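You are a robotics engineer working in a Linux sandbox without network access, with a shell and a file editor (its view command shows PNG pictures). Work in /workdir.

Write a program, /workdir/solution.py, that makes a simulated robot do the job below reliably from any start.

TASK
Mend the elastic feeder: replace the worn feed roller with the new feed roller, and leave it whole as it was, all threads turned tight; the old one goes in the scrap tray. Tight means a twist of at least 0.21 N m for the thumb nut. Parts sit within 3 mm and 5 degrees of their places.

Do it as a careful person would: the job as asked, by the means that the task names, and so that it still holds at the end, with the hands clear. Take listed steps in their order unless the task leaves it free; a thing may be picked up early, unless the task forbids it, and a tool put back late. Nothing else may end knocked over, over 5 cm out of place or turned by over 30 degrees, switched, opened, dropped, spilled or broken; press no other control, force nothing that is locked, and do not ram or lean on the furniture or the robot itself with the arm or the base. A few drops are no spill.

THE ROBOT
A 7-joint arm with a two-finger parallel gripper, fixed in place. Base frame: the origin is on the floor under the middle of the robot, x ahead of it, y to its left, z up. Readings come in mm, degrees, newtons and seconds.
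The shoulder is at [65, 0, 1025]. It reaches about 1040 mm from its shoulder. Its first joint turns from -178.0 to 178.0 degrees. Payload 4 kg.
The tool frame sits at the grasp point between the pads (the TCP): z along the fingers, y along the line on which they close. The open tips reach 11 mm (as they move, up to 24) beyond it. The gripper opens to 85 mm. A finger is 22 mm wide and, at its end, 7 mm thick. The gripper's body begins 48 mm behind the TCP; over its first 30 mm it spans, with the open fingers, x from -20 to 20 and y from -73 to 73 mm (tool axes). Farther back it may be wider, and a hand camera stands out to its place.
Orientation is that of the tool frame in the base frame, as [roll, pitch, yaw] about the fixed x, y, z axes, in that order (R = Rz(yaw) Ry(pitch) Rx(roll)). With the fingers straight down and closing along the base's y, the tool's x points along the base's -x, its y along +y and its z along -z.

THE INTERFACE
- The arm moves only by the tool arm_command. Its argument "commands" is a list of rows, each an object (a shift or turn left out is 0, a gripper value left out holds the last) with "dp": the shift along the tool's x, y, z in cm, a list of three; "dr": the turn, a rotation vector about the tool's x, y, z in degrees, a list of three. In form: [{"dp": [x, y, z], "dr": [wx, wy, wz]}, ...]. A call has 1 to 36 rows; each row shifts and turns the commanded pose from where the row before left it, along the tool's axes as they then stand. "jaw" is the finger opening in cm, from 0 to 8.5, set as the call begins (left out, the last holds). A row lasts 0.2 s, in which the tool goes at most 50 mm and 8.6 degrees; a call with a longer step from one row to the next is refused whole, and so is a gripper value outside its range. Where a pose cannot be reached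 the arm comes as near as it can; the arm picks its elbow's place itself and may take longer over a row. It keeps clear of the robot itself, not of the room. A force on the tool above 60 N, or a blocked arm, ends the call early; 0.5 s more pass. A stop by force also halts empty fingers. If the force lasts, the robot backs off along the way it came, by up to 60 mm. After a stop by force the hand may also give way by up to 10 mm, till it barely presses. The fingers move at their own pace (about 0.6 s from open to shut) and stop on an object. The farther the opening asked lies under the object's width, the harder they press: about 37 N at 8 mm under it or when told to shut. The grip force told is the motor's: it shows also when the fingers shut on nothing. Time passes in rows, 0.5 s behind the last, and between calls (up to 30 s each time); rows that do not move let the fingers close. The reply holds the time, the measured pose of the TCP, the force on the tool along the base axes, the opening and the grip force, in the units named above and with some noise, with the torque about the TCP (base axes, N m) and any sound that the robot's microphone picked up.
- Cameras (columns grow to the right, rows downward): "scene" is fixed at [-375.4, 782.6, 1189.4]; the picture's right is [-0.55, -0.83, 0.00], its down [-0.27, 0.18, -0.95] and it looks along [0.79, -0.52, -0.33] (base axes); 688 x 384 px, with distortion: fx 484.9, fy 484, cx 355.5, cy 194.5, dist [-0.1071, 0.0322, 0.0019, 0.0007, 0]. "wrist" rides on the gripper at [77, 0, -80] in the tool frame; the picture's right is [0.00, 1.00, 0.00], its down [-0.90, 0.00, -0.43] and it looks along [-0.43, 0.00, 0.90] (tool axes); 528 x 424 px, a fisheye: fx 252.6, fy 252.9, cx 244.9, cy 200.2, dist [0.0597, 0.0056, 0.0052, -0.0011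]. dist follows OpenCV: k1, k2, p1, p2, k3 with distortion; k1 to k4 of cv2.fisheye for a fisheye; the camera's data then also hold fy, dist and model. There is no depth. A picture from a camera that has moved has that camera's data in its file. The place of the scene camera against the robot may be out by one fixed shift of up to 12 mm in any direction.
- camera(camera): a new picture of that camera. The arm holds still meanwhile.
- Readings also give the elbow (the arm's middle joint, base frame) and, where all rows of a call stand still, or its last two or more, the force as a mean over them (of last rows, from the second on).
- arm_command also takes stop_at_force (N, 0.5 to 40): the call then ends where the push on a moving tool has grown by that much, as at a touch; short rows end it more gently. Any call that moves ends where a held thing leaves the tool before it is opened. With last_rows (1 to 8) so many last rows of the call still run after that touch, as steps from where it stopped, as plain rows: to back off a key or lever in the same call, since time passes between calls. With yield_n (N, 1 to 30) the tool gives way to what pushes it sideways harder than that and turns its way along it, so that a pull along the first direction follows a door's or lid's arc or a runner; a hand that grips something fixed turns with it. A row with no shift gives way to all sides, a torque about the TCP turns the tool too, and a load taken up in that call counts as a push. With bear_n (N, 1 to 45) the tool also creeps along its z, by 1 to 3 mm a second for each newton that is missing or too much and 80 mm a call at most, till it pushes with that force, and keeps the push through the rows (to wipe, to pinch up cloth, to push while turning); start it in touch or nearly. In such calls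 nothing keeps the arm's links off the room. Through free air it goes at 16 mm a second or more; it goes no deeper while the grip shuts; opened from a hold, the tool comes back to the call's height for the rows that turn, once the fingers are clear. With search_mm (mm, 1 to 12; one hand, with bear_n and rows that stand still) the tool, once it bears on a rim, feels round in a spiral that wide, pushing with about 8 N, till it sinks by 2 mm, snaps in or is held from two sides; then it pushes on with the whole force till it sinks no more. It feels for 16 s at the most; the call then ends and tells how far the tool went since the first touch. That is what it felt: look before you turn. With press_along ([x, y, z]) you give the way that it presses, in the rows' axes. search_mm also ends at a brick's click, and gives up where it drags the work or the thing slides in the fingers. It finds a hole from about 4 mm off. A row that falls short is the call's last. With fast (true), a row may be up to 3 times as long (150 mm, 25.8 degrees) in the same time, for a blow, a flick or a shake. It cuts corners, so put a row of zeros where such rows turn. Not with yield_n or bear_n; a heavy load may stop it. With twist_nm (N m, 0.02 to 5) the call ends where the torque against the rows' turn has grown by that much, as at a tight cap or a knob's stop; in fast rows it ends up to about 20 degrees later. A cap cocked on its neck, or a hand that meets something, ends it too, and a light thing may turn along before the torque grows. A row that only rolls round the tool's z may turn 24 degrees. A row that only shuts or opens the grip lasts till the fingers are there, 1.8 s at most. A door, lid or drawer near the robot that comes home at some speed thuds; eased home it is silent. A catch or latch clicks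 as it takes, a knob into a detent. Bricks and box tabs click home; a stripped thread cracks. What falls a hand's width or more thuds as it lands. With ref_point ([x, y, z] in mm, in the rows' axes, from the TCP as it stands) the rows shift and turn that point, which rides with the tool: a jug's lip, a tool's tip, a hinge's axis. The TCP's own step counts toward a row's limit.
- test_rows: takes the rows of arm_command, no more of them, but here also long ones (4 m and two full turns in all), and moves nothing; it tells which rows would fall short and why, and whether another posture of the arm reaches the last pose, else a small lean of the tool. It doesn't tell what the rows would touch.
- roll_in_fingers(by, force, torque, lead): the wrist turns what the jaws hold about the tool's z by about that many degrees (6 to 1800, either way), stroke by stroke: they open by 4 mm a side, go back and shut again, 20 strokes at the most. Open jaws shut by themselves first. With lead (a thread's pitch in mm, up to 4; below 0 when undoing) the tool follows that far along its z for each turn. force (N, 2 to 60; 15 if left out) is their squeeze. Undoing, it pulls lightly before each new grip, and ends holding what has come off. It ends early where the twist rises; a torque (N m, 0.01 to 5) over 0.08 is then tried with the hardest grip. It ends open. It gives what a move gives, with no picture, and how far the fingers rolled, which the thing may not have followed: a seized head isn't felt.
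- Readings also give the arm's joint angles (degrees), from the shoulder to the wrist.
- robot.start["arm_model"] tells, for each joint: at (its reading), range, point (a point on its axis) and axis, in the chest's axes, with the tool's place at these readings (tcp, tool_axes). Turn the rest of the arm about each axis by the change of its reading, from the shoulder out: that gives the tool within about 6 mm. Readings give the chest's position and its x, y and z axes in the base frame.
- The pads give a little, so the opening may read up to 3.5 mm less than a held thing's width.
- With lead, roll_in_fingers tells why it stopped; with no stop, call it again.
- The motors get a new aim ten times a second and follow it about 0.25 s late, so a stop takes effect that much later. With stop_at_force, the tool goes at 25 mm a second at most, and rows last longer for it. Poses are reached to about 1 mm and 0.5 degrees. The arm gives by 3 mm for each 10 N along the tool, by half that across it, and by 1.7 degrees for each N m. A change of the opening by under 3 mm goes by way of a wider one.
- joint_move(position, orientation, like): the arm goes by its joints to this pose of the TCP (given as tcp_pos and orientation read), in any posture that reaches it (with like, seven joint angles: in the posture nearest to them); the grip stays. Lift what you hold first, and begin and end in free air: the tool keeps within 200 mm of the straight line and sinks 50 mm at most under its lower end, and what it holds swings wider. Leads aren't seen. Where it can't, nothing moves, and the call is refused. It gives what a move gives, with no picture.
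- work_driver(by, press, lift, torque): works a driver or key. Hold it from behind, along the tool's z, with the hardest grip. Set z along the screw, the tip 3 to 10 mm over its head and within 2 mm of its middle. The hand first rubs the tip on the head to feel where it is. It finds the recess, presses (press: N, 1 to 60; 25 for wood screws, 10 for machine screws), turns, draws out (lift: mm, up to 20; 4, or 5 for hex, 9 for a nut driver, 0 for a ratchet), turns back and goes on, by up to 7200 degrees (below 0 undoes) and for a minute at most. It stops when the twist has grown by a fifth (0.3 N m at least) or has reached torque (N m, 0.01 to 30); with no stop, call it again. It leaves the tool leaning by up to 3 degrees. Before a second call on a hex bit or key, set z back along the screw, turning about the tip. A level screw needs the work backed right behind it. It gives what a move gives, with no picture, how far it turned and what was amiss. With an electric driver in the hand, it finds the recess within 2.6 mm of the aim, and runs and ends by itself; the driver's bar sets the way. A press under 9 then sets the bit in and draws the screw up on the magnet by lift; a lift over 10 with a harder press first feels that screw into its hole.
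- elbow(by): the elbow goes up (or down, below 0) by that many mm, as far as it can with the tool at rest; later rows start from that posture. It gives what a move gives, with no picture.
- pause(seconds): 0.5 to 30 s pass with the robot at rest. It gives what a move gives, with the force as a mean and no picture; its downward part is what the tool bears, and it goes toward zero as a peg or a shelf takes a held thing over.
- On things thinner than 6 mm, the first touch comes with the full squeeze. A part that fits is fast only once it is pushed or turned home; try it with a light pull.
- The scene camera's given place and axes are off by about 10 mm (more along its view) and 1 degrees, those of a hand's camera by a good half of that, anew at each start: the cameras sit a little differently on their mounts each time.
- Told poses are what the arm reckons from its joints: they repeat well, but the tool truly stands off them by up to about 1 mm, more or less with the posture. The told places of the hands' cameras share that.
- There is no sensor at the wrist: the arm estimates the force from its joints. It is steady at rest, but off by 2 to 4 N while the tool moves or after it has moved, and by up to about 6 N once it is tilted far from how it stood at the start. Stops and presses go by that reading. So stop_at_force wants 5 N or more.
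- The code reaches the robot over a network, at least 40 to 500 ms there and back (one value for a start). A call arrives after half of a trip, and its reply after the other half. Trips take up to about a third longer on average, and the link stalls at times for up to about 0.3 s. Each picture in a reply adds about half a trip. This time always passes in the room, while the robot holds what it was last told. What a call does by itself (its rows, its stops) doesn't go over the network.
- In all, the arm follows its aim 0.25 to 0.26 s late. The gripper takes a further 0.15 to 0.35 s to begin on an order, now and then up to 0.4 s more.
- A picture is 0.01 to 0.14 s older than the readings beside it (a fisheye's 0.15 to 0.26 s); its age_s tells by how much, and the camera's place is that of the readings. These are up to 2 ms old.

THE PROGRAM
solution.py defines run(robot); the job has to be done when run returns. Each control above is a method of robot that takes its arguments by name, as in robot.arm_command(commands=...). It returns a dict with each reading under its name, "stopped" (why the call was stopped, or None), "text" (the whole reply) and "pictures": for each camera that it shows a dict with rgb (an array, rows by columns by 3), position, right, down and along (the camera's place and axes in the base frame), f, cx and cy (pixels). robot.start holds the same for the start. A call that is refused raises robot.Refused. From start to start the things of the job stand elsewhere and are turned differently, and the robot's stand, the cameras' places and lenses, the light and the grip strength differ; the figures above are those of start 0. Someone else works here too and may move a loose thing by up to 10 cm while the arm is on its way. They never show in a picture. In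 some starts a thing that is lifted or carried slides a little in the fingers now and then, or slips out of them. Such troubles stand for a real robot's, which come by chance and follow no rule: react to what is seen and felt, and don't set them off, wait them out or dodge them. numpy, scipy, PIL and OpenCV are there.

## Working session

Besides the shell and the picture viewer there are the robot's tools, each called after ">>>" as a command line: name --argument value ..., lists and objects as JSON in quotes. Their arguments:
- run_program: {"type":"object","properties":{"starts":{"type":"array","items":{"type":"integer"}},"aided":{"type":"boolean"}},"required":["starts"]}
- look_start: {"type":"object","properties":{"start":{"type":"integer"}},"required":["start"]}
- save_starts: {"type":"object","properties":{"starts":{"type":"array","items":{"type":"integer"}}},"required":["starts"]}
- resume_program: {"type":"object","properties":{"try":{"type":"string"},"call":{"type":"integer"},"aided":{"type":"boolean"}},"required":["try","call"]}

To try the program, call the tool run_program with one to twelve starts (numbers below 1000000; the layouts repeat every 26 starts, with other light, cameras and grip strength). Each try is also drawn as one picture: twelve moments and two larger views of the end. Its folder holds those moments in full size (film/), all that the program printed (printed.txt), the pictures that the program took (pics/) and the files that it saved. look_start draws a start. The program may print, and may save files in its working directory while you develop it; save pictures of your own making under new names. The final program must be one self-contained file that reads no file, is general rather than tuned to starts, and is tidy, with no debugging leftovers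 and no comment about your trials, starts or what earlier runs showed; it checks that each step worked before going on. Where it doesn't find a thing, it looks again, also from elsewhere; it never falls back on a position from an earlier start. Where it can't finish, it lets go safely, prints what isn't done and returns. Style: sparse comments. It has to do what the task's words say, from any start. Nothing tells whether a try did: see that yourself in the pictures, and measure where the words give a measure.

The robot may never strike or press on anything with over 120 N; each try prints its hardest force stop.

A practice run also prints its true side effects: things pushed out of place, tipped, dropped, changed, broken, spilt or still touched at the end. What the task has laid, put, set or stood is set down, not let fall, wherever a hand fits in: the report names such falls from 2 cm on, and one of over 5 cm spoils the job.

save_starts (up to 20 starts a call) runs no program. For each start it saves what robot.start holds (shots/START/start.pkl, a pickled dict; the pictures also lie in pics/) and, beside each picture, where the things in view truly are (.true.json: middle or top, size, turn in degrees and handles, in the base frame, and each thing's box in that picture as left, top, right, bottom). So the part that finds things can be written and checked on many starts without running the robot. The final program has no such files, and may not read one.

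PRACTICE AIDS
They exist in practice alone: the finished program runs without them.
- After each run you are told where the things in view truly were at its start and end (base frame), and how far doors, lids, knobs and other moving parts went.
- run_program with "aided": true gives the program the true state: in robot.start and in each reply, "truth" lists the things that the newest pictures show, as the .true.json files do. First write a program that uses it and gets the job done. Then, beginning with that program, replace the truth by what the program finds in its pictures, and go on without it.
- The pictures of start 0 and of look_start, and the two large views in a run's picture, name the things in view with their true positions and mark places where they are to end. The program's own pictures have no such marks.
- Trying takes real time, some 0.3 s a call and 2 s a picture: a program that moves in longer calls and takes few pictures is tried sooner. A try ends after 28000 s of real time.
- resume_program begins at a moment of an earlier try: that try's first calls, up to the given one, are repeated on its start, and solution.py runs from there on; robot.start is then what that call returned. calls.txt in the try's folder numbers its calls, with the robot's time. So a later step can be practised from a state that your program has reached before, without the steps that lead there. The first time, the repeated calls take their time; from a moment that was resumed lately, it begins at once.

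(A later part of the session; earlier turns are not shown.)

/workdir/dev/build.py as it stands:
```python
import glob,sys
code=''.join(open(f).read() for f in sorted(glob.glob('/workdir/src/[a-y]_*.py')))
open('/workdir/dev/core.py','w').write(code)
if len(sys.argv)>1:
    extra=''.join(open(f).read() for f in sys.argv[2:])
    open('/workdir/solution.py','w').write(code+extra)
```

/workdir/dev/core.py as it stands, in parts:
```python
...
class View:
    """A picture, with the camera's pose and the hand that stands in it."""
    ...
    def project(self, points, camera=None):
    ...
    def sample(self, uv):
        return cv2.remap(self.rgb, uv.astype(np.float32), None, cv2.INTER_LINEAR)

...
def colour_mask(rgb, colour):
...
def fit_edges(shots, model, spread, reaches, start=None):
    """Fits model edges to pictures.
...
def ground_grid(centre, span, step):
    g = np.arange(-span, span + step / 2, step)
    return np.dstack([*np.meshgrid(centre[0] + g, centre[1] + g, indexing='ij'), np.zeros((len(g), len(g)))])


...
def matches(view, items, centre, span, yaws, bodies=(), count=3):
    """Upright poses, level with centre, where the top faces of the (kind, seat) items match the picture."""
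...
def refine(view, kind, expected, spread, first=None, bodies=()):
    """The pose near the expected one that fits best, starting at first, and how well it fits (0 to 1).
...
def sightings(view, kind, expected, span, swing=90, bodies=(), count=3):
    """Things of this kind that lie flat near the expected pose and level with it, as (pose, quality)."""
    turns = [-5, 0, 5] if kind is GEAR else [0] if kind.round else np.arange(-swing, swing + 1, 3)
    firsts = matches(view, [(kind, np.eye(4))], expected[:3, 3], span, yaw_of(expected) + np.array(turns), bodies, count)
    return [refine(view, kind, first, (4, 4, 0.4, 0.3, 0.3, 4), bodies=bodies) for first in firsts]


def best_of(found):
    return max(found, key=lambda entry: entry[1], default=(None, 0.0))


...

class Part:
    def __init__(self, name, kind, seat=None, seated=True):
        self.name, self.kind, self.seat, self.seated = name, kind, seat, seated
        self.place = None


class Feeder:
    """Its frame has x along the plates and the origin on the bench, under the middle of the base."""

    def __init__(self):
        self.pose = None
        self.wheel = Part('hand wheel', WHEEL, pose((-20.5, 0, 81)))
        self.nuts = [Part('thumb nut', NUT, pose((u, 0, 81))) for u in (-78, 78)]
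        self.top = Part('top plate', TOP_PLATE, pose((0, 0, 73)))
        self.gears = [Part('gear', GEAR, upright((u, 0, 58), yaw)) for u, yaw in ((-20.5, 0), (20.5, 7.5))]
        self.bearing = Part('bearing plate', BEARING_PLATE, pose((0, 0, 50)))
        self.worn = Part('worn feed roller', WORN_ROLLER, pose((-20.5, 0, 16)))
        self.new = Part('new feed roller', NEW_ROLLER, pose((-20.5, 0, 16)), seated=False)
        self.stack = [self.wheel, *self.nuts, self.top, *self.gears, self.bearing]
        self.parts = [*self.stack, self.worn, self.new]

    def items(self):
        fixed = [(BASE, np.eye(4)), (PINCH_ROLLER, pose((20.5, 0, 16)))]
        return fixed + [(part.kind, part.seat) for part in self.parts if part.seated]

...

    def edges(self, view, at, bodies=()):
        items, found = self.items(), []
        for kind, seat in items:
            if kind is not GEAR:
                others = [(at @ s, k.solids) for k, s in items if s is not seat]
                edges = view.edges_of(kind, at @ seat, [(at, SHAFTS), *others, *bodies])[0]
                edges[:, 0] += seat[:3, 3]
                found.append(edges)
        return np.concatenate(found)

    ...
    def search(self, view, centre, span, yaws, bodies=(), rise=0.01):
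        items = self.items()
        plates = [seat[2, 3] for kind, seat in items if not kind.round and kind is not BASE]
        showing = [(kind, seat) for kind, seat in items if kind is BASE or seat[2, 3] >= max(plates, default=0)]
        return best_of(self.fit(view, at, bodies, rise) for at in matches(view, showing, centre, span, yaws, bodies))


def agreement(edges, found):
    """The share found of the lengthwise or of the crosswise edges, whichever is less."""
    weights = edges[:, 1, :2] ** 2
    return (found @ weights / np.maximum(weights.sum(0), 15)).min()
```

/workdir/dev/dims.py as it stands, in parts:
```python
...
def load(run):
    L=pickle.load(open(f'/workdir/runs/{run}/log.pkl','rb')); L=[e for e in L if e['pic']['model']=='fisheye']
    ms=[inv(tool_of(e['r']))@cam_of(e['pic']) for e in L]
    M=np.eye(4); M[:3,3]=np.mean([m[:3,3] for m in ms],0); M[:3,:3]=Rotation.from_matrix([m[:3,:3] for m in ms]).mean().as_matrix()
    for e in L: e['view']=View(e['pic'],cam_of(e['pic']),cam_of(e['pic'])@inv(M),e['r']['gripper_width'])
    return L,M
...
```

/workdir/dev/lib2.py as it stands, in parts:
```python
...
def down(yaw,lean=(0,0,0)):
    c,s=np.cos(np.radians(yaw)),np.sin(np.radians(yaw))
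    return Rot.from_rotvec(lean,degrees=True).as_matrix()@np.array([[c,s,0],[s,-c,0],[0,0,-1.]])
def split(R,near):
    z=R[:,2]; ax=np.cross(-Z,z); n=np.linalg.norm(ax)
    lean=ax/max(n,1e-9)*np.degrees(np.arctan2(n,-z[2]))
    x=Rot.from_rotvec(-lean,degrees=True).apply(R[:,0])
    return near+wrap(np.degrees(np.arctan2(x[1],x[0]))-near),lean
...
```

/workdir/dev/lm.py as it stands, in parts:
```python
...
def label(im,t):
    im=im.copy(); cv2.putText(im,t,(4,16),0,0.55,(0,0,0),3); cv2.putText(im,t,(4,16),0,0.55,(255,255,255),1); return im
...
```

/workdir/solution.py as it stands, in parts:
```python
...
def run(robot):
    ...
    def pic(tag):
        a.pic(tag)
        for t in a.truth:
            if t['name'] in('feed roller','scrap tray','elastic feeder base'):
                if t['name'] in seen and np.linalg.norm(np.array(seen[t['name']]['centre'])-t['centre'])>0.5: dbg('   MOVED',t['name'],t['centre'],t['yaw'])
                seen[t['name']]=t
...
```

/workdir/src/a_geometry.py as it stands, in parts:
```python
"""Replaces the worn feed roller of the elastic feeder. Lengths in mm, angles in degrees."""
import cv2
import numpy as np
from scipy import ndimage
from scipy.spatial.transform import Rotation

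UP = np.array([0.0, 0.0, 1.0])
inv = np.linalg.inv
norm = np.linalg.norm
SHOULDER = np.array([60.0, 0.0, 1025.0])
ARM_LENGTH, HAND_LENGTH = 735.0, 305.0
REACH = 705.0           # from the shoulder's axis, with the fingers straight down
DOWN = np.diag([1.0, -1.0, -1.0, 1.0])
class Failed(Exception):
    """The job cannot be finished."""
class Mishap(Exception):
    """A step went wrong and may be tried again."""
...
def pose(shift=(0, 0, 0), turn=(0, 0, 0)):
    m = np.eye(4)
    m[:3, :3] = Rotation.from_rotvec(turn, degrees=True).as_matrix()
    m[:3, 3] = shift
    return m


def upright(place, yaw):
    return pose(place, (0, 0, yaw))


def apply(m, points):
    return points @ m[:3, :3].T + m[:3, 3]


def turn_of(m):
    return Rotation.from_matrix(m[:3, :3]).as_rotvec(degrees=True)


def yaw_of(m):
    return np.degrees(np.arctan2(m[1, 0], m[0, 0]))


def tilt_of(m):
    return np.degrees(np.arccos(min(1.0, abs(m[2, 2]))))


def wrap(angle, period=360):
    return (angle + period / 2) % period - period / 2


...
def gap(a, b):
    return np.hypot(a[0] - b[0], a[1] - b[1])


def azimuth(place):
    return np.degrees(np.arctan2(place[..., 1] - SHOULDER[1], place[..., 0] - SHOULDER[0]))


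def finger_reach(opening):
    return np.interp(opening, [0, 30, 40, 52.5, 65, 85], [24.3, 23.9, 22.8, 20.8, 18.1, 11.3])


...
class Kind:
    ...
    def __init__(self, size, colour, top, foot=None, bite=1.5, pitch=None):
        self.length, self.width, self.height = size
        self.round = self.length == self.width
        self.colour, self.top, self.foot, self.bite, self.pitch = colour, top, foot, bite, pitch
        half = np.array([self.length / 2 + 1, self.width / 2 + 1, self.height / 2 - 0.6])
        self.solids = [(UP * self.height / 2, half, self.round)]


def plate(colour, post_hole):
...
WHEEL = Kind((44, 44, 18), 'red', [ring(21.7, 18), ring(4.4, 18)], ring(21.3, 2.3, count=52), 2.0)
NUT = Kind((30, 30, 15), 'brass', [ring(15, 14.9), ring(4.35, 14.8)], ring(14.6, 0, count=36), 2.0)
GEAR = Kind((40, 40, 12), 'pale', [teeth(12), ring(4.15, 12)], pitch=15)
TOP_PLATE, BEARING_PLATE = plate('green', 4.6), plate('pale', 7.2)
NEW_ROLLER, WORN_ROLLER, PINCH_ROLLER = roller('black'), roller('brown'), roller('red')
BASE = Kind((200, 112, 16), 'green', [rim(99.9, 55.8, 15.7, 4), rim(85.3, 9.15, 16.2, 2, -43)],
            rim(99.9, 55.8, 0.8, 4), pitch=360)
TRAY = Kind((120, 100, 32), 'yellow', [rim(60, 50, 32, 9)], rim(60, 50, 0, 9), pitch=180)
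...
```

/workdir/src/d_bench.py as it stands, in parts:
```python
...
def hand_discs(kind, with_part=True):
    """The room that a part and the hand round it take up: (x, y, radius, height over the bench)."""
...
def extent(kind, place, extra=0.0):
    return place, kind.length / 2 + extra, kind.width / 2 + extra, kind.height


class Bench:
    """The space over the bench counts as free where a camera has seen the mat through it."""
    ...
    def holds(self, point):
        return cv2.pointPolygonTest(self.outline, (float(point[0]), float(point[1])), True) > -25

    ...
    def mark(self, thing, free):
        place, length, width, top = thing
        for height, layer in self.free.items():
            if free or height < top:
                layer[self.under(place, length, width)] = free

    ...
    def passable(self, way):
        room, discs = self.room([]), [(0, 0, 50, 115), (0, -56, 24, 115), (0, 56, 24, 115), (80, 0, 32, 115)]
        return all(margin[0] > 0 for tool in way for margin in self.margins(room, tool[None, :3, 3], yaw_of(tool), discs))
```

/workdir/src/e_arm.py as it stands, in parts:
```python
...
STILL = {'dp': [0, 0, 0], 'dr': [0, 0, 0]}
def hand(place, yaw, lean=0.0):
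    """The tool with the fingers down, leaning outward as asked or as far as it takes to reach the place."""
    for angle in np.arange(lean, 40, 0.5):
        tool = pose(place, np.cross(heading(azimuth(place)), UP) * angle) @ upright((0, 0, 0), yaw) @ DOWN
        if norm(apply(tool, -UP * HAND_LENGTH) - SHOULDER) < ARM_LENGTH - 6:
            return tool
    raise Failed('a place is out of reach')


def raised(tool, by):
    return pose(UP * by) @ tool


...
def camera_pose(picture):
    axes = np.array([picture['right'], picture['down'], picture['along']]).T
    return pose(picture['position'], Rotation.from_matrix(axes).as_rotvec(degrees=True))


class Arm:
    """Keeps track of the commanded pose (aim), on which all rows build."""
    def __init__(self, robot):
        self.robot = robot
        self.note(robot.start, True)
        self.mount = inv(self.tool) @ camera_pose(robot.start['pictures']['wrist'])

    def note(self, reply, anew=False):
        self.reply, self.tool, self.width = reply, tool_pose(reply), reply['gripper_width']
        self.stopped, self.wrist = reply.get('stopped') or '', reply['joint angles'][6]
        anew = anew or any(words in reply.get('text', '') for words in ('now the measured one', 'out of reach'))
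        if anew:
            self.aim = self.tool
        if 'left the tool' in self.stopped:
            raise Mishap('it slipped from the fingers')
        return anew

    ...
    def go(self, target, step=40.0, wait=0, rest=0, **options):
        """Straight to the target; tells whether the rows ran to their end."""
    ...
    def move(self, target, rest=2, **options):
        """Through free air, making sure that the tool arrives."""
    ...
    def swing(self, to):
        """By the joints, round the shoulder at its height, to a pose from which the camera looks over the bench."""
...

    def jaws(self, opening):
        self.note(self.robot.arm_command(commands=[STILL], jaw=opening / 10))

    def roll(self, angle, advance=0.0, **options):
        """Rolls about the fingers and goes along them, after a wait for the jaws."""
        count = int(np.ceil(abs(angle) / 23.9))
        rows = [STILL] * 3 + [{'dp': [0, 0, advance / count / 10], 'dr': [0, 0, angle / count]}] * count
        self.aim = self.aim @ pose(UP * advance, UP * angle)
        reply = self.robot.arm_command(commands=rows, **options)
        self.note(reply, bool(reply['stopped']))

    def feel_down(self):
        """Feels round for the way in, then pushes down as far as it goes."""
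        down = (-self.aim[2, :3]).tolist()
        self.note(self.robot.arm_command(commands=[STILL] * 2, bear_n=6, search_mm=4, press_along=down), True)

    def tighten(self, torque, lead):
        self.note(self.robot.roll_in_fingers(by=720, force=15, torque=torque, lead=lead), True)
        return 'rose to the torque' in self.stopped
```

```bash
cd /workdir && python - <<'EOF'
s=open('src/a_geometry.py').read()
s=s.replace('735.0, 305.0','735.0, 309.5')
s=s.replace('''        self.solids = [(UP * self.height / 2, half, self.round)]
''','''        self.solids = [(UP * self.height / 2, half, self.round)]
        self.depth = bite + finger_reach(self.width)
''').replace('self.colour, self.top, self.foot, self.bite, self.pitch = colour, top, foot, bite, pitch','self.colour, self.top, self.foot, self.pitch = colour, top, foot, pitch')
open('src/a_geometry.py','w').write(s)
s=open('src/e_arm.py').read()
s=s.replace('''    """The tool with the fingers down, leaning outward as asked or as far as it takes to reach the place."""
    for angle in np.arange(lean, 40, 0.5):
''','''    """The tool with the fingers down, leaning outward as asked or as far as it takes to reach the place."""
    for angle in lean + np.array(sorted(np.arange(-20, 40, 0.5), key=abs)):
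''').replace('if norm(apply(tool, -UP * HAND_LENGTH) - SHOULDER) < ARM_LENGTH - 6:','if 255 < norm(apply(tool, -UP * HAND_LENGTH) - SHOULDER) < ARM_LENGTH - 6:')
s=s.replace('''        self.robot = robot
        self.note(robot.start, True)''','''        self.robot, self.holding = robot, None
        self.note(robot.start, True)''')
s=s.replace('''        if 'left the tool' in self.stopped:
            raise Mishap('it slipped from the fingers')
''','''        if self.holding is not None and self.width < self.holding - 4:
            self.holding = None
            raise Mishap('it slipped from the fingers')
        if 'left the tool' in self.stopped:
            raise Mishap('it slid in the fingers')
''')
s=s.replace('''    def jaws(self, opening):
        self.note(self.robot.arm_command(commands=[STILL], jaw=opening / 10))
''','''    def jaws(self, opening):
        self.holding = None
        self.note(self.robot.arm_command(commands=[STILL], jaw=opening / 10))

    def grip(self, width):
        self.jaws(width - 9)
        if not width - 4 < self.width < width + 4:
            raise Mishap('the fingers did not close on it')
        self.holding = self.width
''')
open('src/e_arm.py','w').write(s)
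s=open('src/c_feeder.py').read()
s=s.replace('''class Part:
    def __init__(self, name, kind, seat=None, seated=True):
        self.name, self.kind, self.seat, self.seated = name, kind, seat, seated
        self.place = None
''','''class Part:
    """On its shaft a part is rise above its seat; off it, rise is None and place is its pose."""

    def __init__(self, name, kind, seat=None, rise=0.0):
        self.name, self.kind, self.seat, self.rise = name, kind, seat, rise
        self.place, self.hand_yaw = None, None

    @property
    def seated(self):
        return self.rise == 0
''').replace("pose((-20.5, 0, 16)), seated=False)","pose((-20.5, 0, 16)), None)")
s=s.replace('''    def edges(self, view, at, bodies=()):''','''    def place_of(self, part):
        return part.place if part.rise is None else self.pose @ part.seat @ pose(UP * part.rise)

    def record(self, part, place):
        part.place, part.rise = place, None
        if part.seat is not None:
            offset = inv(self.pose @ part.seat) @ place
            if norm(offset[:2, 3]) < 2.5 and (part.kind.round or abs(wrap(yaw_of(offset), 180)) < 3):
                part.rise = offset[2, 3] if offset[2, 3] > 2.5 else 0.0

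    def shelves(self, point=None):
        """The heights of the bench, the base and the plates; with a point, of those under it."""
        u, v, _ = (0, 0, 0) if point is None else np.abs(apply(inv(self.pose), point))
        return [0.0] + [seat[2, 3] + kind.height for kind, seat in self.items()
                        if not kind.round and u < kind.length / 2 and v < kind.width / 2]

    def edges(self, view, at, bodies=()):''')
open('src/c_feeder.py','w').write(s)
EOF
cat > src/f_setup.py <<'EOF'


# ---------------------------------------------------------------- getting to know the bench

USUAL_BENCH = 700.0     # only where the search for the bench's height begins
BESIDE_WHEEL = 32.0     # along the top plate, where the fingers have room


def mat_azimuth(picture):
    view = View(picture, camera_pose(picture))
    grid = ground_grid(SHOULDER, 1400, 10) + UP * USUAL_BENCH
    labels, count = ndimage.label(ndimage.binary_opening(colour_mask(view.sample(view.project(grid)), 'mat')))
    return azimuth(grid[labels == np.bincount(labels[labels > 0]).argmax()].mean(0)) if count else 0.0


def survey(arm, angles):
    """Wide views from these directions, from the height of the shoulder."""
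    if arm.aim[2, 3] < SHOULDER[2] - 10:
        arm.move(hand(np.r_[arm.aim[:2, 3], SHOULDER[2]], yaw_of(arm.aim)), rest=0)
    for angle in angles:
        arm.swing(float(np.clip(wrap(angle), -170, 170)))
        yield arm.look()


def sight_feeder(feeder, view, level):
    """Looks for the hand wheel, then for the whole feeder round it."""
    wheel = feeder.wheel.seat[2, 3]
    found = sightings(view, WHEEL, pose(np.r_[view.camera[:2, 3], level + wheel]), 480)
    places = [place[:3, 3] - UP * wheel for place, quality in sorted(found, key=lambda s: -s[1])[:2] if quality > 0.3]
    return best_of(feeder.search(view, place, 30, np.arange(0, 360, 4), rise=10) for place in places)


def find_feeder(arm, feeder, middle):
    """Sets the feeder's rough pose and gives the wide views taken."""
    side = np.sign(azimuth(arm.tool[:3, 3]) - middle) or 1
    views = []
    for turns in ((30, 0, -30), (-60, 60), (100, 140), (-100, -140)):
        new = list(survey(arm, middle + side * np.array(turns)))
        views += new
        for change in (0, -40, 40, -80, 80):
            for view in reversed(new):
                feeder.pose, quality = sight_feeder(feeder, view, USUAL_BENCH + change)
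                if quality > 0.48:
                    return views
    raise Failed('the feeder is not to be seen')


def along_feeder(feeder):
    """The turn from the feeder's yaw to that of a hand which closes across the plates."""
    return 180 * (abs(wrap(yaw_of(feeder.pose) - azimuth(feeder.pose[:3, 3]))) > 90)


def fit_mount(arm, feeder, views, seen):
    """Fits the camera's place on the hand and the feeder's pose to the views; gives the worst view's quality."""
    mount, start = arm.mount, feeder.pose
    corners = np.array([(u, v, z) for u in (-90, 90) for v, z in ((-56, 16), (56, 16), (0, 96))], float)
    targets = [view.project(apply(at, corners)) for view, at in zip(views, seen)]
    spread = np.array([8, 8, 8, 1, 1, 1, 20, 20, 0.01, 4])

    def model(x):
        return [(view.tool @ mount @ pose(x[:3], x[3:6]), start @ upright(x[6:9], x[9])) for view in views]

    def misfit(x):
        pixels = [view.project(apply(at, corners), camera) for view, (camera, at) in zip(views, model(x))]
        return np.r_[np.clip(np.ravel(pixels) - np.ravel(targets), -60, 60), x / spread]

    x = least_squares(misfit, np.zeros(10), loss='soft_l1', x_scale=spread).x
    for reaches in ((5, 4, 3), (2, 2, 1.5)):
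        for view, (view.camera, at) in zip(views, model(x)):
            pass
        shots = [(view, feeder.edges(view, at)) for view in views]
        x, found = fit_edges(shots, model, spread, reaches, x)
    arm.mount, feeder.pose = mount @ pose(x[:3], x[3:6]), start @ upright(x[6:9], x[9])
    for view in views:
        view.camera = view.tool @ arm.mount
    shares = np.split(found, np.cumsum([len(edges) for _, edges in shots]))
    return min(agreement(edges, share) for (_, edges), share in zip(shots, shares))


def close_views(arm, feeder):
    """Views of the feeder from several sides, and where it seems to be in each."""
    views, seen = [], []
    arm.move(hand(np.r_[feeder.pose[:2, 3], SHOULDER[2]], yaw_of(feeder.pose) + along_feeder(feeder)), rest=0)
    for back, aside, height, turn in ((40, 0, 230, 0), (0, 0, 165, -75), (20, 70, 190, 0), (20, -70, 190, 0), (0, 0, 165, 75)):
        facing = upright(feeder.pose[:3, 3], yaw_of(feeder.pose) + along_feeder(feeder) + turn)
        arm.move(hand(apply(facing, np.array([-back, aside, height])), yaw_of(facing)), rest=3)
        view = arm.look()
        at, quality = feeder.search(view, feeder.pose[:3, 3], 30, yaw_of(feeder.pose) + np.arange(-6, 7, 2), rise=10)
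        if quality < 0.45:
            at, quality = sight_feeder(feeder, view, feeder.pose[2, 3])
            views, seen = ([], []) if quality > 0.45 else (views, seen)
        if quality > 0.45:
            feeder.pose = at
            views.append(view)
            seen.append(at)
    return views, seen


def calibrate(arm, feeder):
    """Measures the camera's mount, the feeder's pose and, by a touch on the top plate, the bench's height."""
    for _ in range(3):
        views, seen = close_views(arm, feeder)
        if len(views) < 4 or fit_mount(arm, feeder, views, seen) < 0.42:
            continue
        plate = feeder.top.seat[2, 3] + TOP_PLATE.height + finger_reach(0)
        touch = hand(apply(feeder.pose, np.array([BESIDE_WHEEL, 0, plate])), yaw_of(feeder.pose) + along_feeder(feeder))
        arm.move(raised(touch, 55))
        if feeder.fit(arm.look(), feeder.pose)[1] < 0.42:
            arm.move(raised(touch, 80))
            continue
        reached = arm.go(raised(touch, -30), step=2.5, stop_at_force=6)
        error = arm.tool[2, 3] - touch[2, 3] + 0.4
        arm.move(raised(touch, 55 + max(error, 0)))
        if not reached and abs(error) < 25:
            arm.mount, feeder.pose = pose(-UP * error) @ arm.mount, raised(feeder.pose, error)
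            for view in views:
                view.camera = view.tool @ arm.mount
            fit_mount(arm, feeder, views, [feeder.pose] * len(views))
            return views
    raise Failed('the feeder cannot be measured')
EOF
python - <<'EOF'
s=open('/workdir/src/f_setup.py').read()
s=s.replace('''        for view, (view.camera, at) in zip(views, model(x)):
            pass
        shots = [(view, feeder.edges(view, at)) for view in views]
''','''        shots = []
        for view, (camera, at) in zip(views, model(x)):
            view.camera = camera
            shots.append((view, feeder.edges(view, at)))
''')
open('/workdir/src/f_setup.py','w').write(s)
s=open('/workdir/src/a_geometry.py').read()
s=s.replace('from scipy.spatial','from scipy.optimize import least_squares\nfrom scipy.spatial')
open('/workdir/src/a_geometry.py','w').write(s)
EOF
cat > /workdir/src/g_job.py <<'EOF'


# ---------------------------------------------------------------- the job

CLEAR = 118.0           # over the bench: the underside of what passes over the feeder
HIGH = 325.0            # over the bench: the tool, where the way is not known to be free
LEAD, STROKE = 1.25, 344.0
NUT_FREE = 8.0          # a nut rests this far above its seat before the thread takes
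NUT_TORQUE = 0.35
TRIES = 6


class Job:
    def __init__(self, robot):
        self.robot, self.arm, self.feeder = robot, Arm(robot), Feeder()
        self.tray = Part('scrap tray', TRAY, rise=None)
        self.bench = self.held = self.grasp = self.across = None
        self.pulled = np.zeros(3)

    # -- moving about

    def work_yaw(self):
        return yaw_of(self.feeder.pose) + self.across

    def carry_level(self):
        return self.bench.level + CLEAR + (self.held.kind.depth if self.held else finger_reach(0))

    def rise(self, **options):
        way = self.carry_level() - self.arm.aim[2, 3]
        return way < 1 or self.arm.go(raised(self.arm.aim, way), **options)

    def travel(self, point, yaw, above=0.0, **options):
        """To carrying height over the point; high over everything where the way is not known to be free."""
        arm = self.arm
        self.rise()
        target, here = hand(np.r_[point[:2], self.carry_level() + above], yaw), arm.aim
        if gap(here[:3, 3], point) > 15 or abs(wrap(yaw - yaw_of(here))) > 10:
            level = max(here[2, 3], target[2, 3])
            if not self.bench.passable(arm.way(target, 40)):
                level = max(level, self.bench.level + HIGH)
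            for end in (here, target):
                if level > end[2, 3] + 10:
                    arm.move(hand(np.r_[end[:2, 3], level], yaw_of(end)), rest=0)
        arm.move(target, **options)

    def obstacles(self, without=None):
        things = [extent(BASE, self.feeder.pose), (self.feeder.pose, 95, 26, 101)]
        return things + [extent(part.kind, part.place, 12 if part in (self.tray, self.feeder.new) else 0)
                         for part in (*self.feeder.parts, self.tray) if part.rise is None and part is not without]

    def hand_yaw(self, part):
        """The yaw at which the hand has room at the part, as near as can be to that at which it was put down."""
        place = self.feeder.place_of(part)
        if part.rise is not None or (part.kind.round and len(self.feeder.shelves(place[:3, 3])) > 1):
            return self.work_yaw()
        outward = azimuth(place[:3, 3])
        yaw, turns = outward if part.hand_yaw is None else part.hand_yaw, np.arange(-180, 180, 15)
        if part.kind in (TOP_PLATE, BEARING_PLATE):
            yaw, turns = yaw + wrap(yaw_of(place) - yaw, 180), np.array([0, 180])
        in_tray = part is self.tray or self.is_scrapped(part)
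        room = self.bench.room(self.obstacles(part))
        discs = [disc for disc in hand_discs(NEW_ROLLER if in_tray else part.kind, False) if disc[3] > 40 or not in_tray]
        costs = [self.bench.crowding(room, place[None, :3, 3], yaw + turn, discs)[0] + 5 * abs(turn)
                 + 1e6 * (abs(wrap(yaw + turn - outward)) > 160) for turn in turns]
        return yaw + turns[np.argmin(costs)]

    # -- looking

    def in_hand(self):
        return [(self.arm.tool @ self.grasp, self.held.kind.solids)] if self.held else []

    def see_grasp(self, view):
        """Measures how the part sits in the fingers, where it may have slid or tipped."""
        kind = self.held.kind
        usual = view.tool @ pose(UP * kind.depth) @ DOWN
        firsts = [usual, *matches(view, [(kind, np.eye(4))], usual[:3, 3], 12,
                                  yaw_of(usual) + np.array([-5, 0, 5] if kind is GEAR else [0]), count=2)]
        firsts = [usual @ pose(apply(inv(usual), first[:3, 3]), (0, tip, 0))
                  for first in firsts for tip in ([0] if kind.round else [-5, 0, 5])]
        place, quality = best_of(refine(view, kind, usual, (6, 0.4, 6, 0.2, 5, 1), first) for first in firsts)
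        if quality > 0.33:
            top = pose(UP * kind.height)
            offset = inv(usual @ top) @ place @ top
            if tilt_of(offset) < 1.5:
                offset = upright(offset[:3, 3], yaw_of(offset))
            self.grasp = inv(view.tool) @ usual @ top @ offset @ inv(top)

    def look(self):
        view = self.arm.look()
        if self.held:
            self.see_grasp(view)
        return view

    def vantages(self, point, yaw, **options):
        for above in (0, 80):
            self.travel(point, yaw, above, **options)
            yield self.look()

    def wide_views(self, point):
        return survey(self.arm, azimuth(point) + np.array([-28, 0, 28]))

    def track(self, view):
        feeder, bodies = self.feeder, self.in_hand()
        at, quality = feeder.fit(view, feeder.pose, bodies)
        if quality < 0.55 or gap(at[:3, 3], feeder.pose[:3, 3]) > 2.5:
            yaws = yaw_of(feeder.pose) + np.arange(-48, 49, 3)
            at, quality = best_of([(at, quality), feeder.search(view, feeder.pose[:3, 3], 135, yaws, bodies)])
        if quality > 0.44:
            feeder.pose = at
        return quality > 0.44

    def watch_feeder(self, along=0.0, aside=0.0):
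        """Brings the hand over a point of the feeder and measures its pose anew."""
        for _ in range(4):
            before = self.feeder.pose
            point = apply(before, np.array([along, aside, 0]))
            if any(self.track(view) for view in self.vantages(point, self.work_yaw())):
                if gap(apply(self.feeder.pose, np.array([along, aside, 0])), point) < 10:
                    return
            elif not any(self.track(view) for view in self.wide_views(point)):
                break
        raise Failed('the feeder is lost from sight')

    def may_lie(self, part, place):
        point = place[:3, 3]
        twins = [self.feeder.place_of(other) for other in self.feeder.parts if other.kind is part.kind and other is not part]
        return (self.bench.holds(point) and all(gap(point, twin[:3, 3]) > 20 for twin in twins)
                and abs(point[2] - self.bench.level - max(self.feeder.shelves(point))) < 6)

    def recognise(self, view, part):
        """The part's pose in a view, or None: where it is expected, else on its shaft or anywhere near."""
        feeder, kind = self.feeder, part.kind
        if len(feeder.shelves(feeder.place_of(part)[:3, 3])) > 1:
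            self.track(view)
        expected, bodies = feeder.place_of(part), feeder.bodies(feeder.pose, part.seat) + self.in_hand()

        def on_shaft(rises):
            return [refine(view, kind, feeder.pose @ part.seat @ pose(UP * rise), (0.7, 0.7, 3, 1, 1, 0.4), bodies=bodies)
                    for rise in rises if part.seat is not None]

        def lying(level, span, swing):
            near = upright(np.r_[expected[:2, 3], level], yaw_of(expected))
            return [s for s in sightings(view, kind, near, span, swing, bodies) if self.may_lie(part, s[0])]

        found = lying(expected[2, 3], 14, 6) if part.rise is None else on_shaft([part.rise])
        if best_of(found)[1] < 0.45:
            found += on_shaft(range(0, 48, 4))
            for shelf in feeder.shelves() if part.seat is not None else [0]:
                found += lying(self.bench.level + shelf, 160, 90)
        place, quality = best_of(found)
        return place if quality > 0.38 else None

    def seek(self, part, views, wrong=()):
        """Where on the bench the part shows best in all these wide views, or None."""
        bodies, spread = self.feeder.bodies(self.feeder.pose) + self.in_hand(), (4, 4, 0.4, 0.3, 0.3, 4)
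        places = [place for view in views
                  for place, quality in sightings(view, part.kind, pose(np.r_[view.camera[:2, 3], self.bench.level]), 500, 90, bodies, 5)
                  if quality > 0.3 and self.may_lie(part, place) and all(gap(place[:3, 3], w) > 20 for w in wrong)]
        place, quality = best_of((place, sum(refine(view, part.kind, place, spread, bodies=bodies)[1] ** 2 for view in views))
                                 for place in places)
        return place if quality > 0.25 else None

    def locate(self, part):
        """Brings the hand over the part and measures where it is."""
        options = {} if self.held else {'jaw': (min(part.kind.width, 52) + 14) / 10}
        guess, wrong = None, []
        for _ in range(6):
            point = self.feeder.place_of(part)[:3, 3]
            seen = (self.recognise(view, part) for view in self.vantages(point, self.hand_yaw(part), **options))
            place = next((place for place in seen if place is not None), None)
            if place is None:
                wrong += [] if guess is None else [guess[:3, 3]]
                views = list(self.wide_views(point))
                if part.rise is not None and any(self.track(view) for view in views):
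                    if gap(self.feeder.place_of(part)[:3, 3], point) > 5:
                        continue
                place = guess = self.seek(part, views, wrong)
            if place is None:
                break
            self.feeder.record(part, place)
            if gap(place[:3, 3], point) < 12:
                return
        raise Failed(f'the {part.name} is not to be found')

    # -- picking up and putting down

    def reach_down(self, tool):
        if not self.arm.go(tool, step=5, stop_at_force=10) and self.arm.tool[2, 3] > tool[2, 3] + 3:
            raise Mishap('something is in the way of the fingers')

    def pick(self, part):
        arm, kind, place = self.arm, part.kind, self.feeder.place_of(part)
        on_shaft, yaw = part.rise is not None, self.hand_yaw(part)
        if on_shaft and kind is NUT:
            self.unscrew(part)
        else:
            self.travel(place[:3, 3], yaw)
            self.reach_down(hand(place[:3, 3] + UP * kind.depth, yaw))
            arm.grip(kind.width)
        self.held, self.grasp, part.rise, part.place = part, pose(UP * kind.depth) @ DOWN, None, place
        if not (self.rise(step=5, stop_at_force=14) if on_shaft else self.rise(step=15)):
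            raise Mishap('it does not come off')

    def tool_for(self, point, yaw):
        """The tool's pose that stands the held part on the point, turned to yaw."""
        return hand(point, yaw) @ DOWN @ inv(self.grasp)

    def lower(self, tool):
        """Straight down till something is touched; gives the height left to the tool pose given."""
        self.arm.go(raised(self.arm.aim, tool[2, 3] - 4 - self.arm.aim[2, 3]), step=2.5, stop_at_force=5)
        return self.arm.tool[2, 3] - tool[2, 3]

    def release(self, width):
        self.held = self.arm.holding = None
        self.arm.go(raised(self.arm.aim, 0.5), wait=4, jaw=(width + 14) / 10)
        self.rise()

    def set_down(self, point, yaw):
        """Stands the held part on the point, as last seen in the fingers; False where something is in the way."""
        arm, part = self.arm, self.held
        tool = self.tool_for(point, yaw + yaw_of(DOWN @ self.grasp))
        if tilt_of(tool) > 1 or gap(tool[:3, 3], arm.aim[:3, 3]) > 6:
            arm.move(hand(np.r_[tool[:2, 3], arm.aim[2, 3]], yaw), rest=0)
        if not arm.go(raised(tool, 10), step=5, stop_at_force=9) or self.lower(tool) > 7:
            self.rise()
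            return False
        place = arm.tool @ self.grasp
        part.place, part.hand_yaw = upright(np.r_[place[:2, 3], point[2]], yaw_of(place)), yaw
        self.release(part.kind.width)
        return True

    def park(self, part):
        near, yaw = self.feeder.pose[:3, 3], self.work_yaw()
        for _ in range(3):
            things = self.obstacles(part)
            for plate in (self.feeder.top, self.feeder.bearing):
                if plate.seated:
                    kept = self.bench.spot(plate.kind, things, near, yaw)
                    things += [extent(plate.kind, kept), (kept, 14, 48, 8)]
            spot = self.bench.spot(part.kind, things, near, yaw)
            self.travel(spot[:3, 3], yaw_of(spot))
            self.look()
            if self.set_down(spot[:3, 3], yaw_of(spot)):
                return
            self.bench.mark(extent(part.kind, spot, 15), False)
        raise Mishap('there is no free place for it')

    def is_parked(self, part):
        return part.rise is None and part.place[2, 3] < self.bench.level + 6

    def scrap(self, part):
        self.locate(self.tray)
        point, yaw = self.tray.place[:3, 3] + UP * 4, self.hand_yaw(self.tray)
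        self.travel(point, yaw)
        if not self.set_down(point, yaw):
            raise Mishap('it does not go down into the tray')

    def is_scrapped(self, part):
        inner = np.array([TRAY.length, TRAY.width]) / 2 - 15
        return part.rise is None and (np.abs(apply(inv(self.tray.place), part.place[:3, 3])[:2]) < inner).all()

    def insert(self, part):
        arm, feeder, kind = self.arm, self.feeder, part.kind
        rest = NUT_FREE if kind is NUT else 0.0
        for _ in range(3):
            if kind.round:
                self.watch_feeder(part.seat[0, 3])
            else:
                self.watch_feeder(0, np.copysign(80, apply(inv(feeder.pose), arm.aim[:3, 3])[1]))
                self.travel(feeder.pose[:3, 3], self.work_yaw())
                self.look()
            seat, yaw = feeder.pose @ part.seat, self.work_yaw() + yaw_of(DOWN @ self.grasp)
            tool = self.tool_for(seat[:3, 3] + UP * rest, yaw + (wrap(yaw_of(seat) - yaw, kind.pitch) if kind.pitch else 0))
            arm.move(raised(tool, CLEAR - 6 - part.seat[2, 3] - rest))
            left = self.lower(tool)
            for _ in range(2):
                if left > 4.5:
                    arm.feel_down()
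                    left = arm.tool[2, 3] - tool[2, 3]
                    left = self.lower(tool) if left > 4.5 else left
            if left <= 4.5:
                part.rise = rest
                self.release(kind.width)
                return
            self.rise(step=5, stop_at_force=14)
        raise Mishap('it does not go on')

    # -- the nuts

    def reach_nut(self, nut, wrist):
        """Open fingers round the nut, with the last joint at this angle."""
        point = self.feeder.place_of(nut)[:3, 3]
        self.travel(point, self.work_yaw())
        self.arm.roll(self.arm.wrist - wrist)
        self.arm.move(hand(np.r_[point[:2], self.arm.aim[2, 3]], yaw_of(self.arm.aim)), rest=0)
        self.reach_down(hand(point + UP * NUT.depth, yaw_of(self.arm.aim)))

    def unscrew(self, nut):
        """Ends holding the nut, just above its post."""
        arm, rise = self.arm, nut.rise
        self.reach_nut(nut, -STROKE / 2)
        for stroke in range(11):
            arm.roll(-STROKE, -LEAD * STROKE / 360, jaw=2.6 if stroke else 2.0)
            rise += LEAD * STROKE / 360
            nut.rise = min(rise, NUT_FREE)
            if rise > NUT_FREE:
                here = arm.aim
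                arm.grip(NUT.width)
                if arm.go(raised(here, 12), step=2, stop_at_force=6):
                    return
                arm.go(here)
                arm.holding = None
            arm.roll(STROKE, jaw=3.8)
        raise Mishap('it does not come off its thread')

    def screw(self, nut):
        """Runs the nut down in long strokes and tightens it; tells whether the twist was reached."""
        arm = self.arm
        nut.rise = NUT_FREE if nut.rise > NUT_FREE - 2 else nut.rise
        self.reach_nut(nut, STROKE / 2)
        for _ in range(int(nut.rise * 360 / STROKE / LEAD)):
            arm.roll(STROKE, LEAD * STROKE / 360, jaw=2.6, twist_nm=0.35)
            stopped = arm.stopped
            arm.roll(arm.wrist - STROKE / 2, jaw=3.8)
            if stopped:
                break
        tight = any(arm.tighten(NUT_TORQUE, LEAD) for _ in range(4))
        nut.rise = 0.0
        self.release(NUT.width)
        return tight

    # -- the feeder as a whole

    def slide_feeder(self, shift):
        arm, feeder = self.arm, self.feeder
        along, tips, width = (BESIDE_WHEEL, 52, 52) if feeder.bearing.seated else (20.5, 30, 40)
        self.watch_feeder(along)
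        tool = hand(apply(feeder.pose, np.array([along, 0, tips + finger_reach(width)])), self.work_yaw())
        self.travel(tool[:3, 3], self.work_yaw(), jaw=(width + 14) / 10)
        self.reach_down(tool)
        arm.grip(width)
        arm.go(pose(shift) @ tool, step=4, rest=2, stop_at_force=30)
        moved = (arm.tool - tool)[:3, 3] * (1, 1, 0)
        feeder.pose, self.pulled = pose(moved) @ feeder.pose, self.pulled + moved
        self.release(width)
        self.watch_feeder(along)

    def bring_near(self):
        """Slides the feeder closer where a nut is too far off for the fingers to stand straight over it."""
        posts = [(self.feeder.pose @ nut.seat)[:3, 3] for nut in self.feeder.nuts]
        if max(gap(post, SHOULDER) for post in posts) > REACH:
            shifts = ground_grid((0, 0), 140, 4).reshape(-1, 3)
            far = np.max([norm((post + shifts - SHOULDER)[:, :2], axis=1) for post in posts], 0)
            discs = [(u, v, 30, 0) for u in np.linspace(-74, 74, 5) for v in (-30, 30)]
            crowding = self.bench.crowding(self.bench.room(self.obstacles()[2:]), self.feeder.pose[:3, 3] + shifts,
                                           yaw_of(self.feeder.pose), discs)
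            self.slide_feeder(shifts[np.argmin(norm(shifts, axis=1) + 0.2 * crowding + 1e6 * (far > REACH - 10))])

    # -- the steps

    def recover(self):
        """Ends with the hand empty, at carrying height."""
        arm, part = self.arm, self.held
        if part and arm.holding is None:
            part.place = upright(np.r_[arm.tool[:2, 3], self.bench.level], yaw_of(arm.tool))
        elif part and self.rise(step=5, stop_at_force=20):
            return self.park(part)
        self.release(min(max(arm.width, part.kind.width if part else 0), 66))

    def repeat(self, name, step):
        """Tries a step, which tells whether it finds the work done, till it does."""
        mishap = None
        for _ in range(TRIES):
            try:
                if mishap:
                    self.recover()
                    mishap = None
                if step():
                    return
            except Mishap as error:
                mishap = error
                print(f'{name}: {mishap}; trying again')
        raise Failed(f'the {name} cannot be brought to its place')

    def transfer(self, part, put, done):
        def step():
            self.bring_near()
            self.locate(part)
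            if done(part):
                return True
            self.pick(part)
            put(part)

        self.repeat(part.name, step)

    def fasten(self, nut):
        tight = False

        def step():
            nonlocal tight
            if tight:
                self.locate(nut)
                if nut.seated:
                    return True
                tight = False
                if nut.rise is not None:
                    self.pick(nut)
                    self.insert(nut)
            self.transfer(nut, self.insert, lambda part: part.rise is not None and part.rise < NUT_FREE + 3.5)
            tight = self.screw(nut)

        self.repeat(nut.name, step)

    def put_back(self):
        if norm(self.pulled) < 6:
            return True
        self.slide_feeder(-self.pulled)

    def prepare(self):
        arm, feeder = self.arm, self.feeder
        arm.jaws(0)
        middle = mat_azimuth(self.robot.start['pictures']['scene'])
        wide = find_feeder(arm, feeder, middle)
        close = calibrate(arm, feeder)
        for view in wide:
            view.camera = view.tool @ arm.mount
        self.across, self.bench = along_feeder(feeder), Bench(feeder.pose[:3, 3], wide + close)
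        self.bench.mark(extent(BASE, feeder.pose, 10), True)
        for part in (self.tray, feeder.new):
            for turns in ((), (-15, 15), (-55, 55)):
                wide += survey(arm, middle + np.array(turns)) if turns else []
                part.place = self.seek(part, wide)
                if part.place is not None:
                    break
            else:
                raise Failed(f'the {part.name} is not to be found')
            self.bench.mark(extent(part.kind, part.place, 10), True)

    def steps(self):
        feeder = self.feeder
        steps = [('find the feeder, the new roller and the tray', self.prepare)]
        steps += [(f'take off the {part.name}', partial(self.transfer, part, self.park, self.is_parked))
                  for part in feeder.stack]
        steps += [('put the worn roller in the tray', partial(self.transfer, feeder.worn, self.scrap, self.is_scrapped))]
        for part in (feeder.new, *reversed(feeder.stack)):
            fit = partial(self.transfer, part, self.insert, lambda part: part.seated)
            steps += [(f'fit the {part.name}', partial(self.fasten, part) if part.kind is NUT else fit)]
        return steps + [('put the feeder back in its place', partial(self.repeat, 'feeder', self.put_back))]

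    def withdraw(self):
        arm = self.arm
        if self.bench is not None and (self.held or arm.aim[2, 3] < self.carry_level() - 5):
            self.recover()
        arm.go(hand(np.r_[arm.aim[:2, 3], max(arm.aim[2, 3], SHOULDER[2] - 60)], yaw_of(arm.aim)), jaw=8.5)


def run(robot):
    job = Job(robot)
    steps = job.steps()
    try:
        while steps:
            steps[0][1]()
            steps.pop(0)
    except (Failed, Mishap, robot.Refused) as error:
        print(f'Stopped: {error}. Not done:', '; '.join(name for name, _ in steps))
    try:
        job.withdraw()
    except (Failed, Mishap, robot.Refused) as error:
        print(f'The hand could not be drawn back: {error}')
    if not steps:
        print('The feeder is mended.')
EOF
cd /workdir; sed -i 's/^import cv2/from functools import partial\n\nimport cv2/' src/a_geometry.py; python dev/build.py; python -c "
import sys; sys.path.insert(0,'dev'); import core"; wc -l dev/core.py; python -m pyflakes dev/core.py 2>/dev/null
```

```text
1307 dev/core.py
```

```bash
cd /workdir && cat > dev/harness.py <<'EOF'


# ======== development harness
import pickle as _pk, sys as _sys, time as _time, traceback as _tb, os as _os
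_D = open('dbg.txt', 'w'); _L = open('calls.pkl', 'wb'); _T0 = _time.time()
np.set_printoptions(precision=1, suppress=True, linewidth=250)
def dbg(*a): print(*a, file=_D, flush=True)
class Spy:
    def __init__(s, robot, replay=None):
        s.robot, s.Refused, s.n, s.truth, s.old, s.t = robot, robot.Refused, 0, None, [], 0
        s.start = robot.start
        if replay:
            with open(replay[0], 'rb') as f: s.old = [_pk.load(f) for _ in range(replay[1] + 1)]
            s.start = s.old.pop(0)['reply']
        _pk.dump(dict(name='start', reply=s.start), _L)
    def __getattr__(s, name):
        def call(**kw):
            s.n += 1
            who = [f.name for f in _tb.extract_stack()[:-1] if f.name[0] not in '<_' and f.name not in ('run', 'go', 'w', 'repeat', 'step', 'transfer', 'call')][-3:]
            if s.old:
                e = s.old.pop(0); r = e['reply']
                if e['name'] != name: dbg('REPLAY MISMATCH', e['name'], name)
            else: r = getattr(s.robot, name)(**kw)
            if r.get('truth') and name == 'camera': s.truth = r['truth']
            J = globals().get('JOB')
            st = dict(tool=J.arm.tool, mount=J.arm.mount, width=J.arm.width, feeder=J.feeder.pose, parts=[(p.rise, p.place) for p in J.feeder.parts], held=J.held and J.feeder.parts.index(J.held), grasp=J.grasp) if J and name == 'camera' else None
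            _pk.dump(dict(name=name, kw=kw, reply=r, who=who, state=st), _L); _L.flush()
            if name == 'camera': dbg('%3d' % s.n, 'pic', '/'.join(who))
            else:
                o = ' '.join('%s=%s' % (k, len(v) if k == 'commands' else np.round(v, 2)) for k, v in kw.items() if k not in ('like', 'orientation', 'position', 'press_along'))
                x = {k: v for k, v in r.items() if k not in ('stopped', 'text', 'time', 'tcp_pos', 'orientation', 'wrist_force', 'ft_torque', 'gripper_width', 'grip_force', 'joint angles', 'elbow', 'chest position', 'chest axes', 'truth', 'pictures', 'mean force') and 'joints allow' not in k and 'stopped' not in k}
                dbg('%3d' % s.n, '%.0f' % r['time'], '/'.join(who), o.replace('commands', 'n').replace('stop_at_force', 'sf'), r['tcp_pos'], r['orientation'], 'F', r['wrist_force'], 'w', r['gripper_width'], 'j7 %.0f' % r['joint angles'][6], (r['stopped'] or '')[:120], x or '', 'OOR' if 'out of reach' in r['text'] else '')
            return r
        return call
_best_of = best_of; LASTQ = [0]
def best_of(found):
    r = _best_of(found); LASTQ[0] = r[1]; return r
def _truth(name, place):
    name = name.replace('new ', '')
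    l = [t for t in SPY.truth or [] if t['name'] == name and 'centre' in t]
    if not l: return ''
    t = min(l, key=lambda t: norm(np.array(t['centre']) - place[:3, 3]))
    return 'true %s err %s yaw %s/%.1f tilt %s' % (t['centre'], place[:3, 3] + place[:3, 2] * t['size'][2] / 2 - t['centre'] if t['tilt'] < 2 else '-', t['yaw'], yaw_of(place), t['tilt'])
def _wrap(owner, name, after):
    f = getattr(owner, name) if owner else globals()[name]
    def w(*a, **k):
        t = _time.time(); r = f(*a, **k); s = after(r, *a)
        if s is not None: dbg('     #', name, s, '(%.0fs)' % (_time.time() - t) if _time.time() - t > 3 else '')
        return r
    setattr(owner, name, w) if owner else globals().__setitem__(name, w)
_wrap(Job, 'recognise', lambda r, j, v, p: '%s q%.2f %s' % (p.name, LASTQ[0], 'NONE' if r is None else '%s %s' % (r[:3, 3], _truth(p.name, r))))
_wrap(Job, 'seek', lambda r, j, p, *a: '%s q%.2f %s' % (p.name, LASTQ[0], 'NONE' if r is None else '%s %s' % (r[:3, 3], _truth(p.name, r))))
_wrap(Job, 'see_grasp', lambda r, j, v: '%s q%.2f off %s rot %s %s' % (j.held.name, LASTQ[0], j.grasp[:3, 3] - UP * j.held.kind.depth, turn_of(DOWN @ j.grasp), _truth(j.held.name, v.tool @ j.grasp)))
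_wrap(Job, 'track', lambda r, j, v: '%s q%.2f %s %.1f %s' % (r, j.feeder.fit(v, j.feeder.pose, j.in_hand())[1], j.feeder.pose[:3, 3], yaw_of(j.feeder.pose), _truth('elastic feeder base', j.feeder.pose)))
_wrap(Job, 'lower', lambda r, j, t: 'left %.1f' % r)
_wrap(Job, 'hand_yaw', lambda r, j, p: None if p.rise is not None else '%s %.0f (was %s) az %.0f' % (p.name, r, p.hand_yaw, azimuth(p.place[:3, 3])))
_wrap(Bench, 'passable', lambda r, *a: None if r else 'NO')
_wrap(Bench, 'spot', lambda r, b, k, *a: '%s %.0f cost %.0f' % (r[:3, 3], yaw_of(r), -LASTQ[0]))
_wrap(None, 'fit_mount', lambda r, a, f, *x: 'q%.2f mount %s feeder %s %.1f %s' % (r, a.mount[:3, 3], f.pose[:3, 3], yaw_of(f.pose), _truth('elastic feeder base', f.pose)))
_wrap(None, 'sight_feeder', lambda r, *a: 'q%.2f %s' % (r[1], None if r[0] is None else r[0][:3, 3]))
_wrap(None, 'mat_azimuth', lambda r, *a: '%.0f' % r)
_init = Job.__init__
def _job_init(s, robot):
    global JOB
    _init(s, robot); JOB = s
Job.__init__ = _job_init
_steps = Job.steps
def _job_steps(s):
    def logged(name, f):
        def w():
            dbg('=====', name, 'real %.0f' % (_time.time() - _T0)); f()
            if f == s.prepare: _pk.dump((s.bench.level, s.bench.grid[0, 0], s.bench.free, s.bench.outline, s.feeder.pose, s.feeder.new.place, s.tray.place), open('bench.pkl', 'wb'))
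        return w
    return [(n, logged(n, f)) for n, f in EDIT(s, _steps(s))]
Job.steps = _job_steps
_print = print
def print(*a, **k):
    _print(*a, **k)
    if 'file' not in k: _print('!!!!!', *a, file=_D, flush=True)
_run = run
REPLAY = None
def EDIT(job, steps): return steps
def run(robot):
    global SPY
    SPY = Spy(robot, REPLAY)
    try: _run(SPY)
    except Exception: dbg(_tb.format_exc()); raise
EOF
cat > dev/x_prep.py <<'EOF'
def EDIT(job, steps): return steps[:1]
EOF
python dev/build.py dev/harness.py dev/x_prep.py
```

```text
(no output)
```

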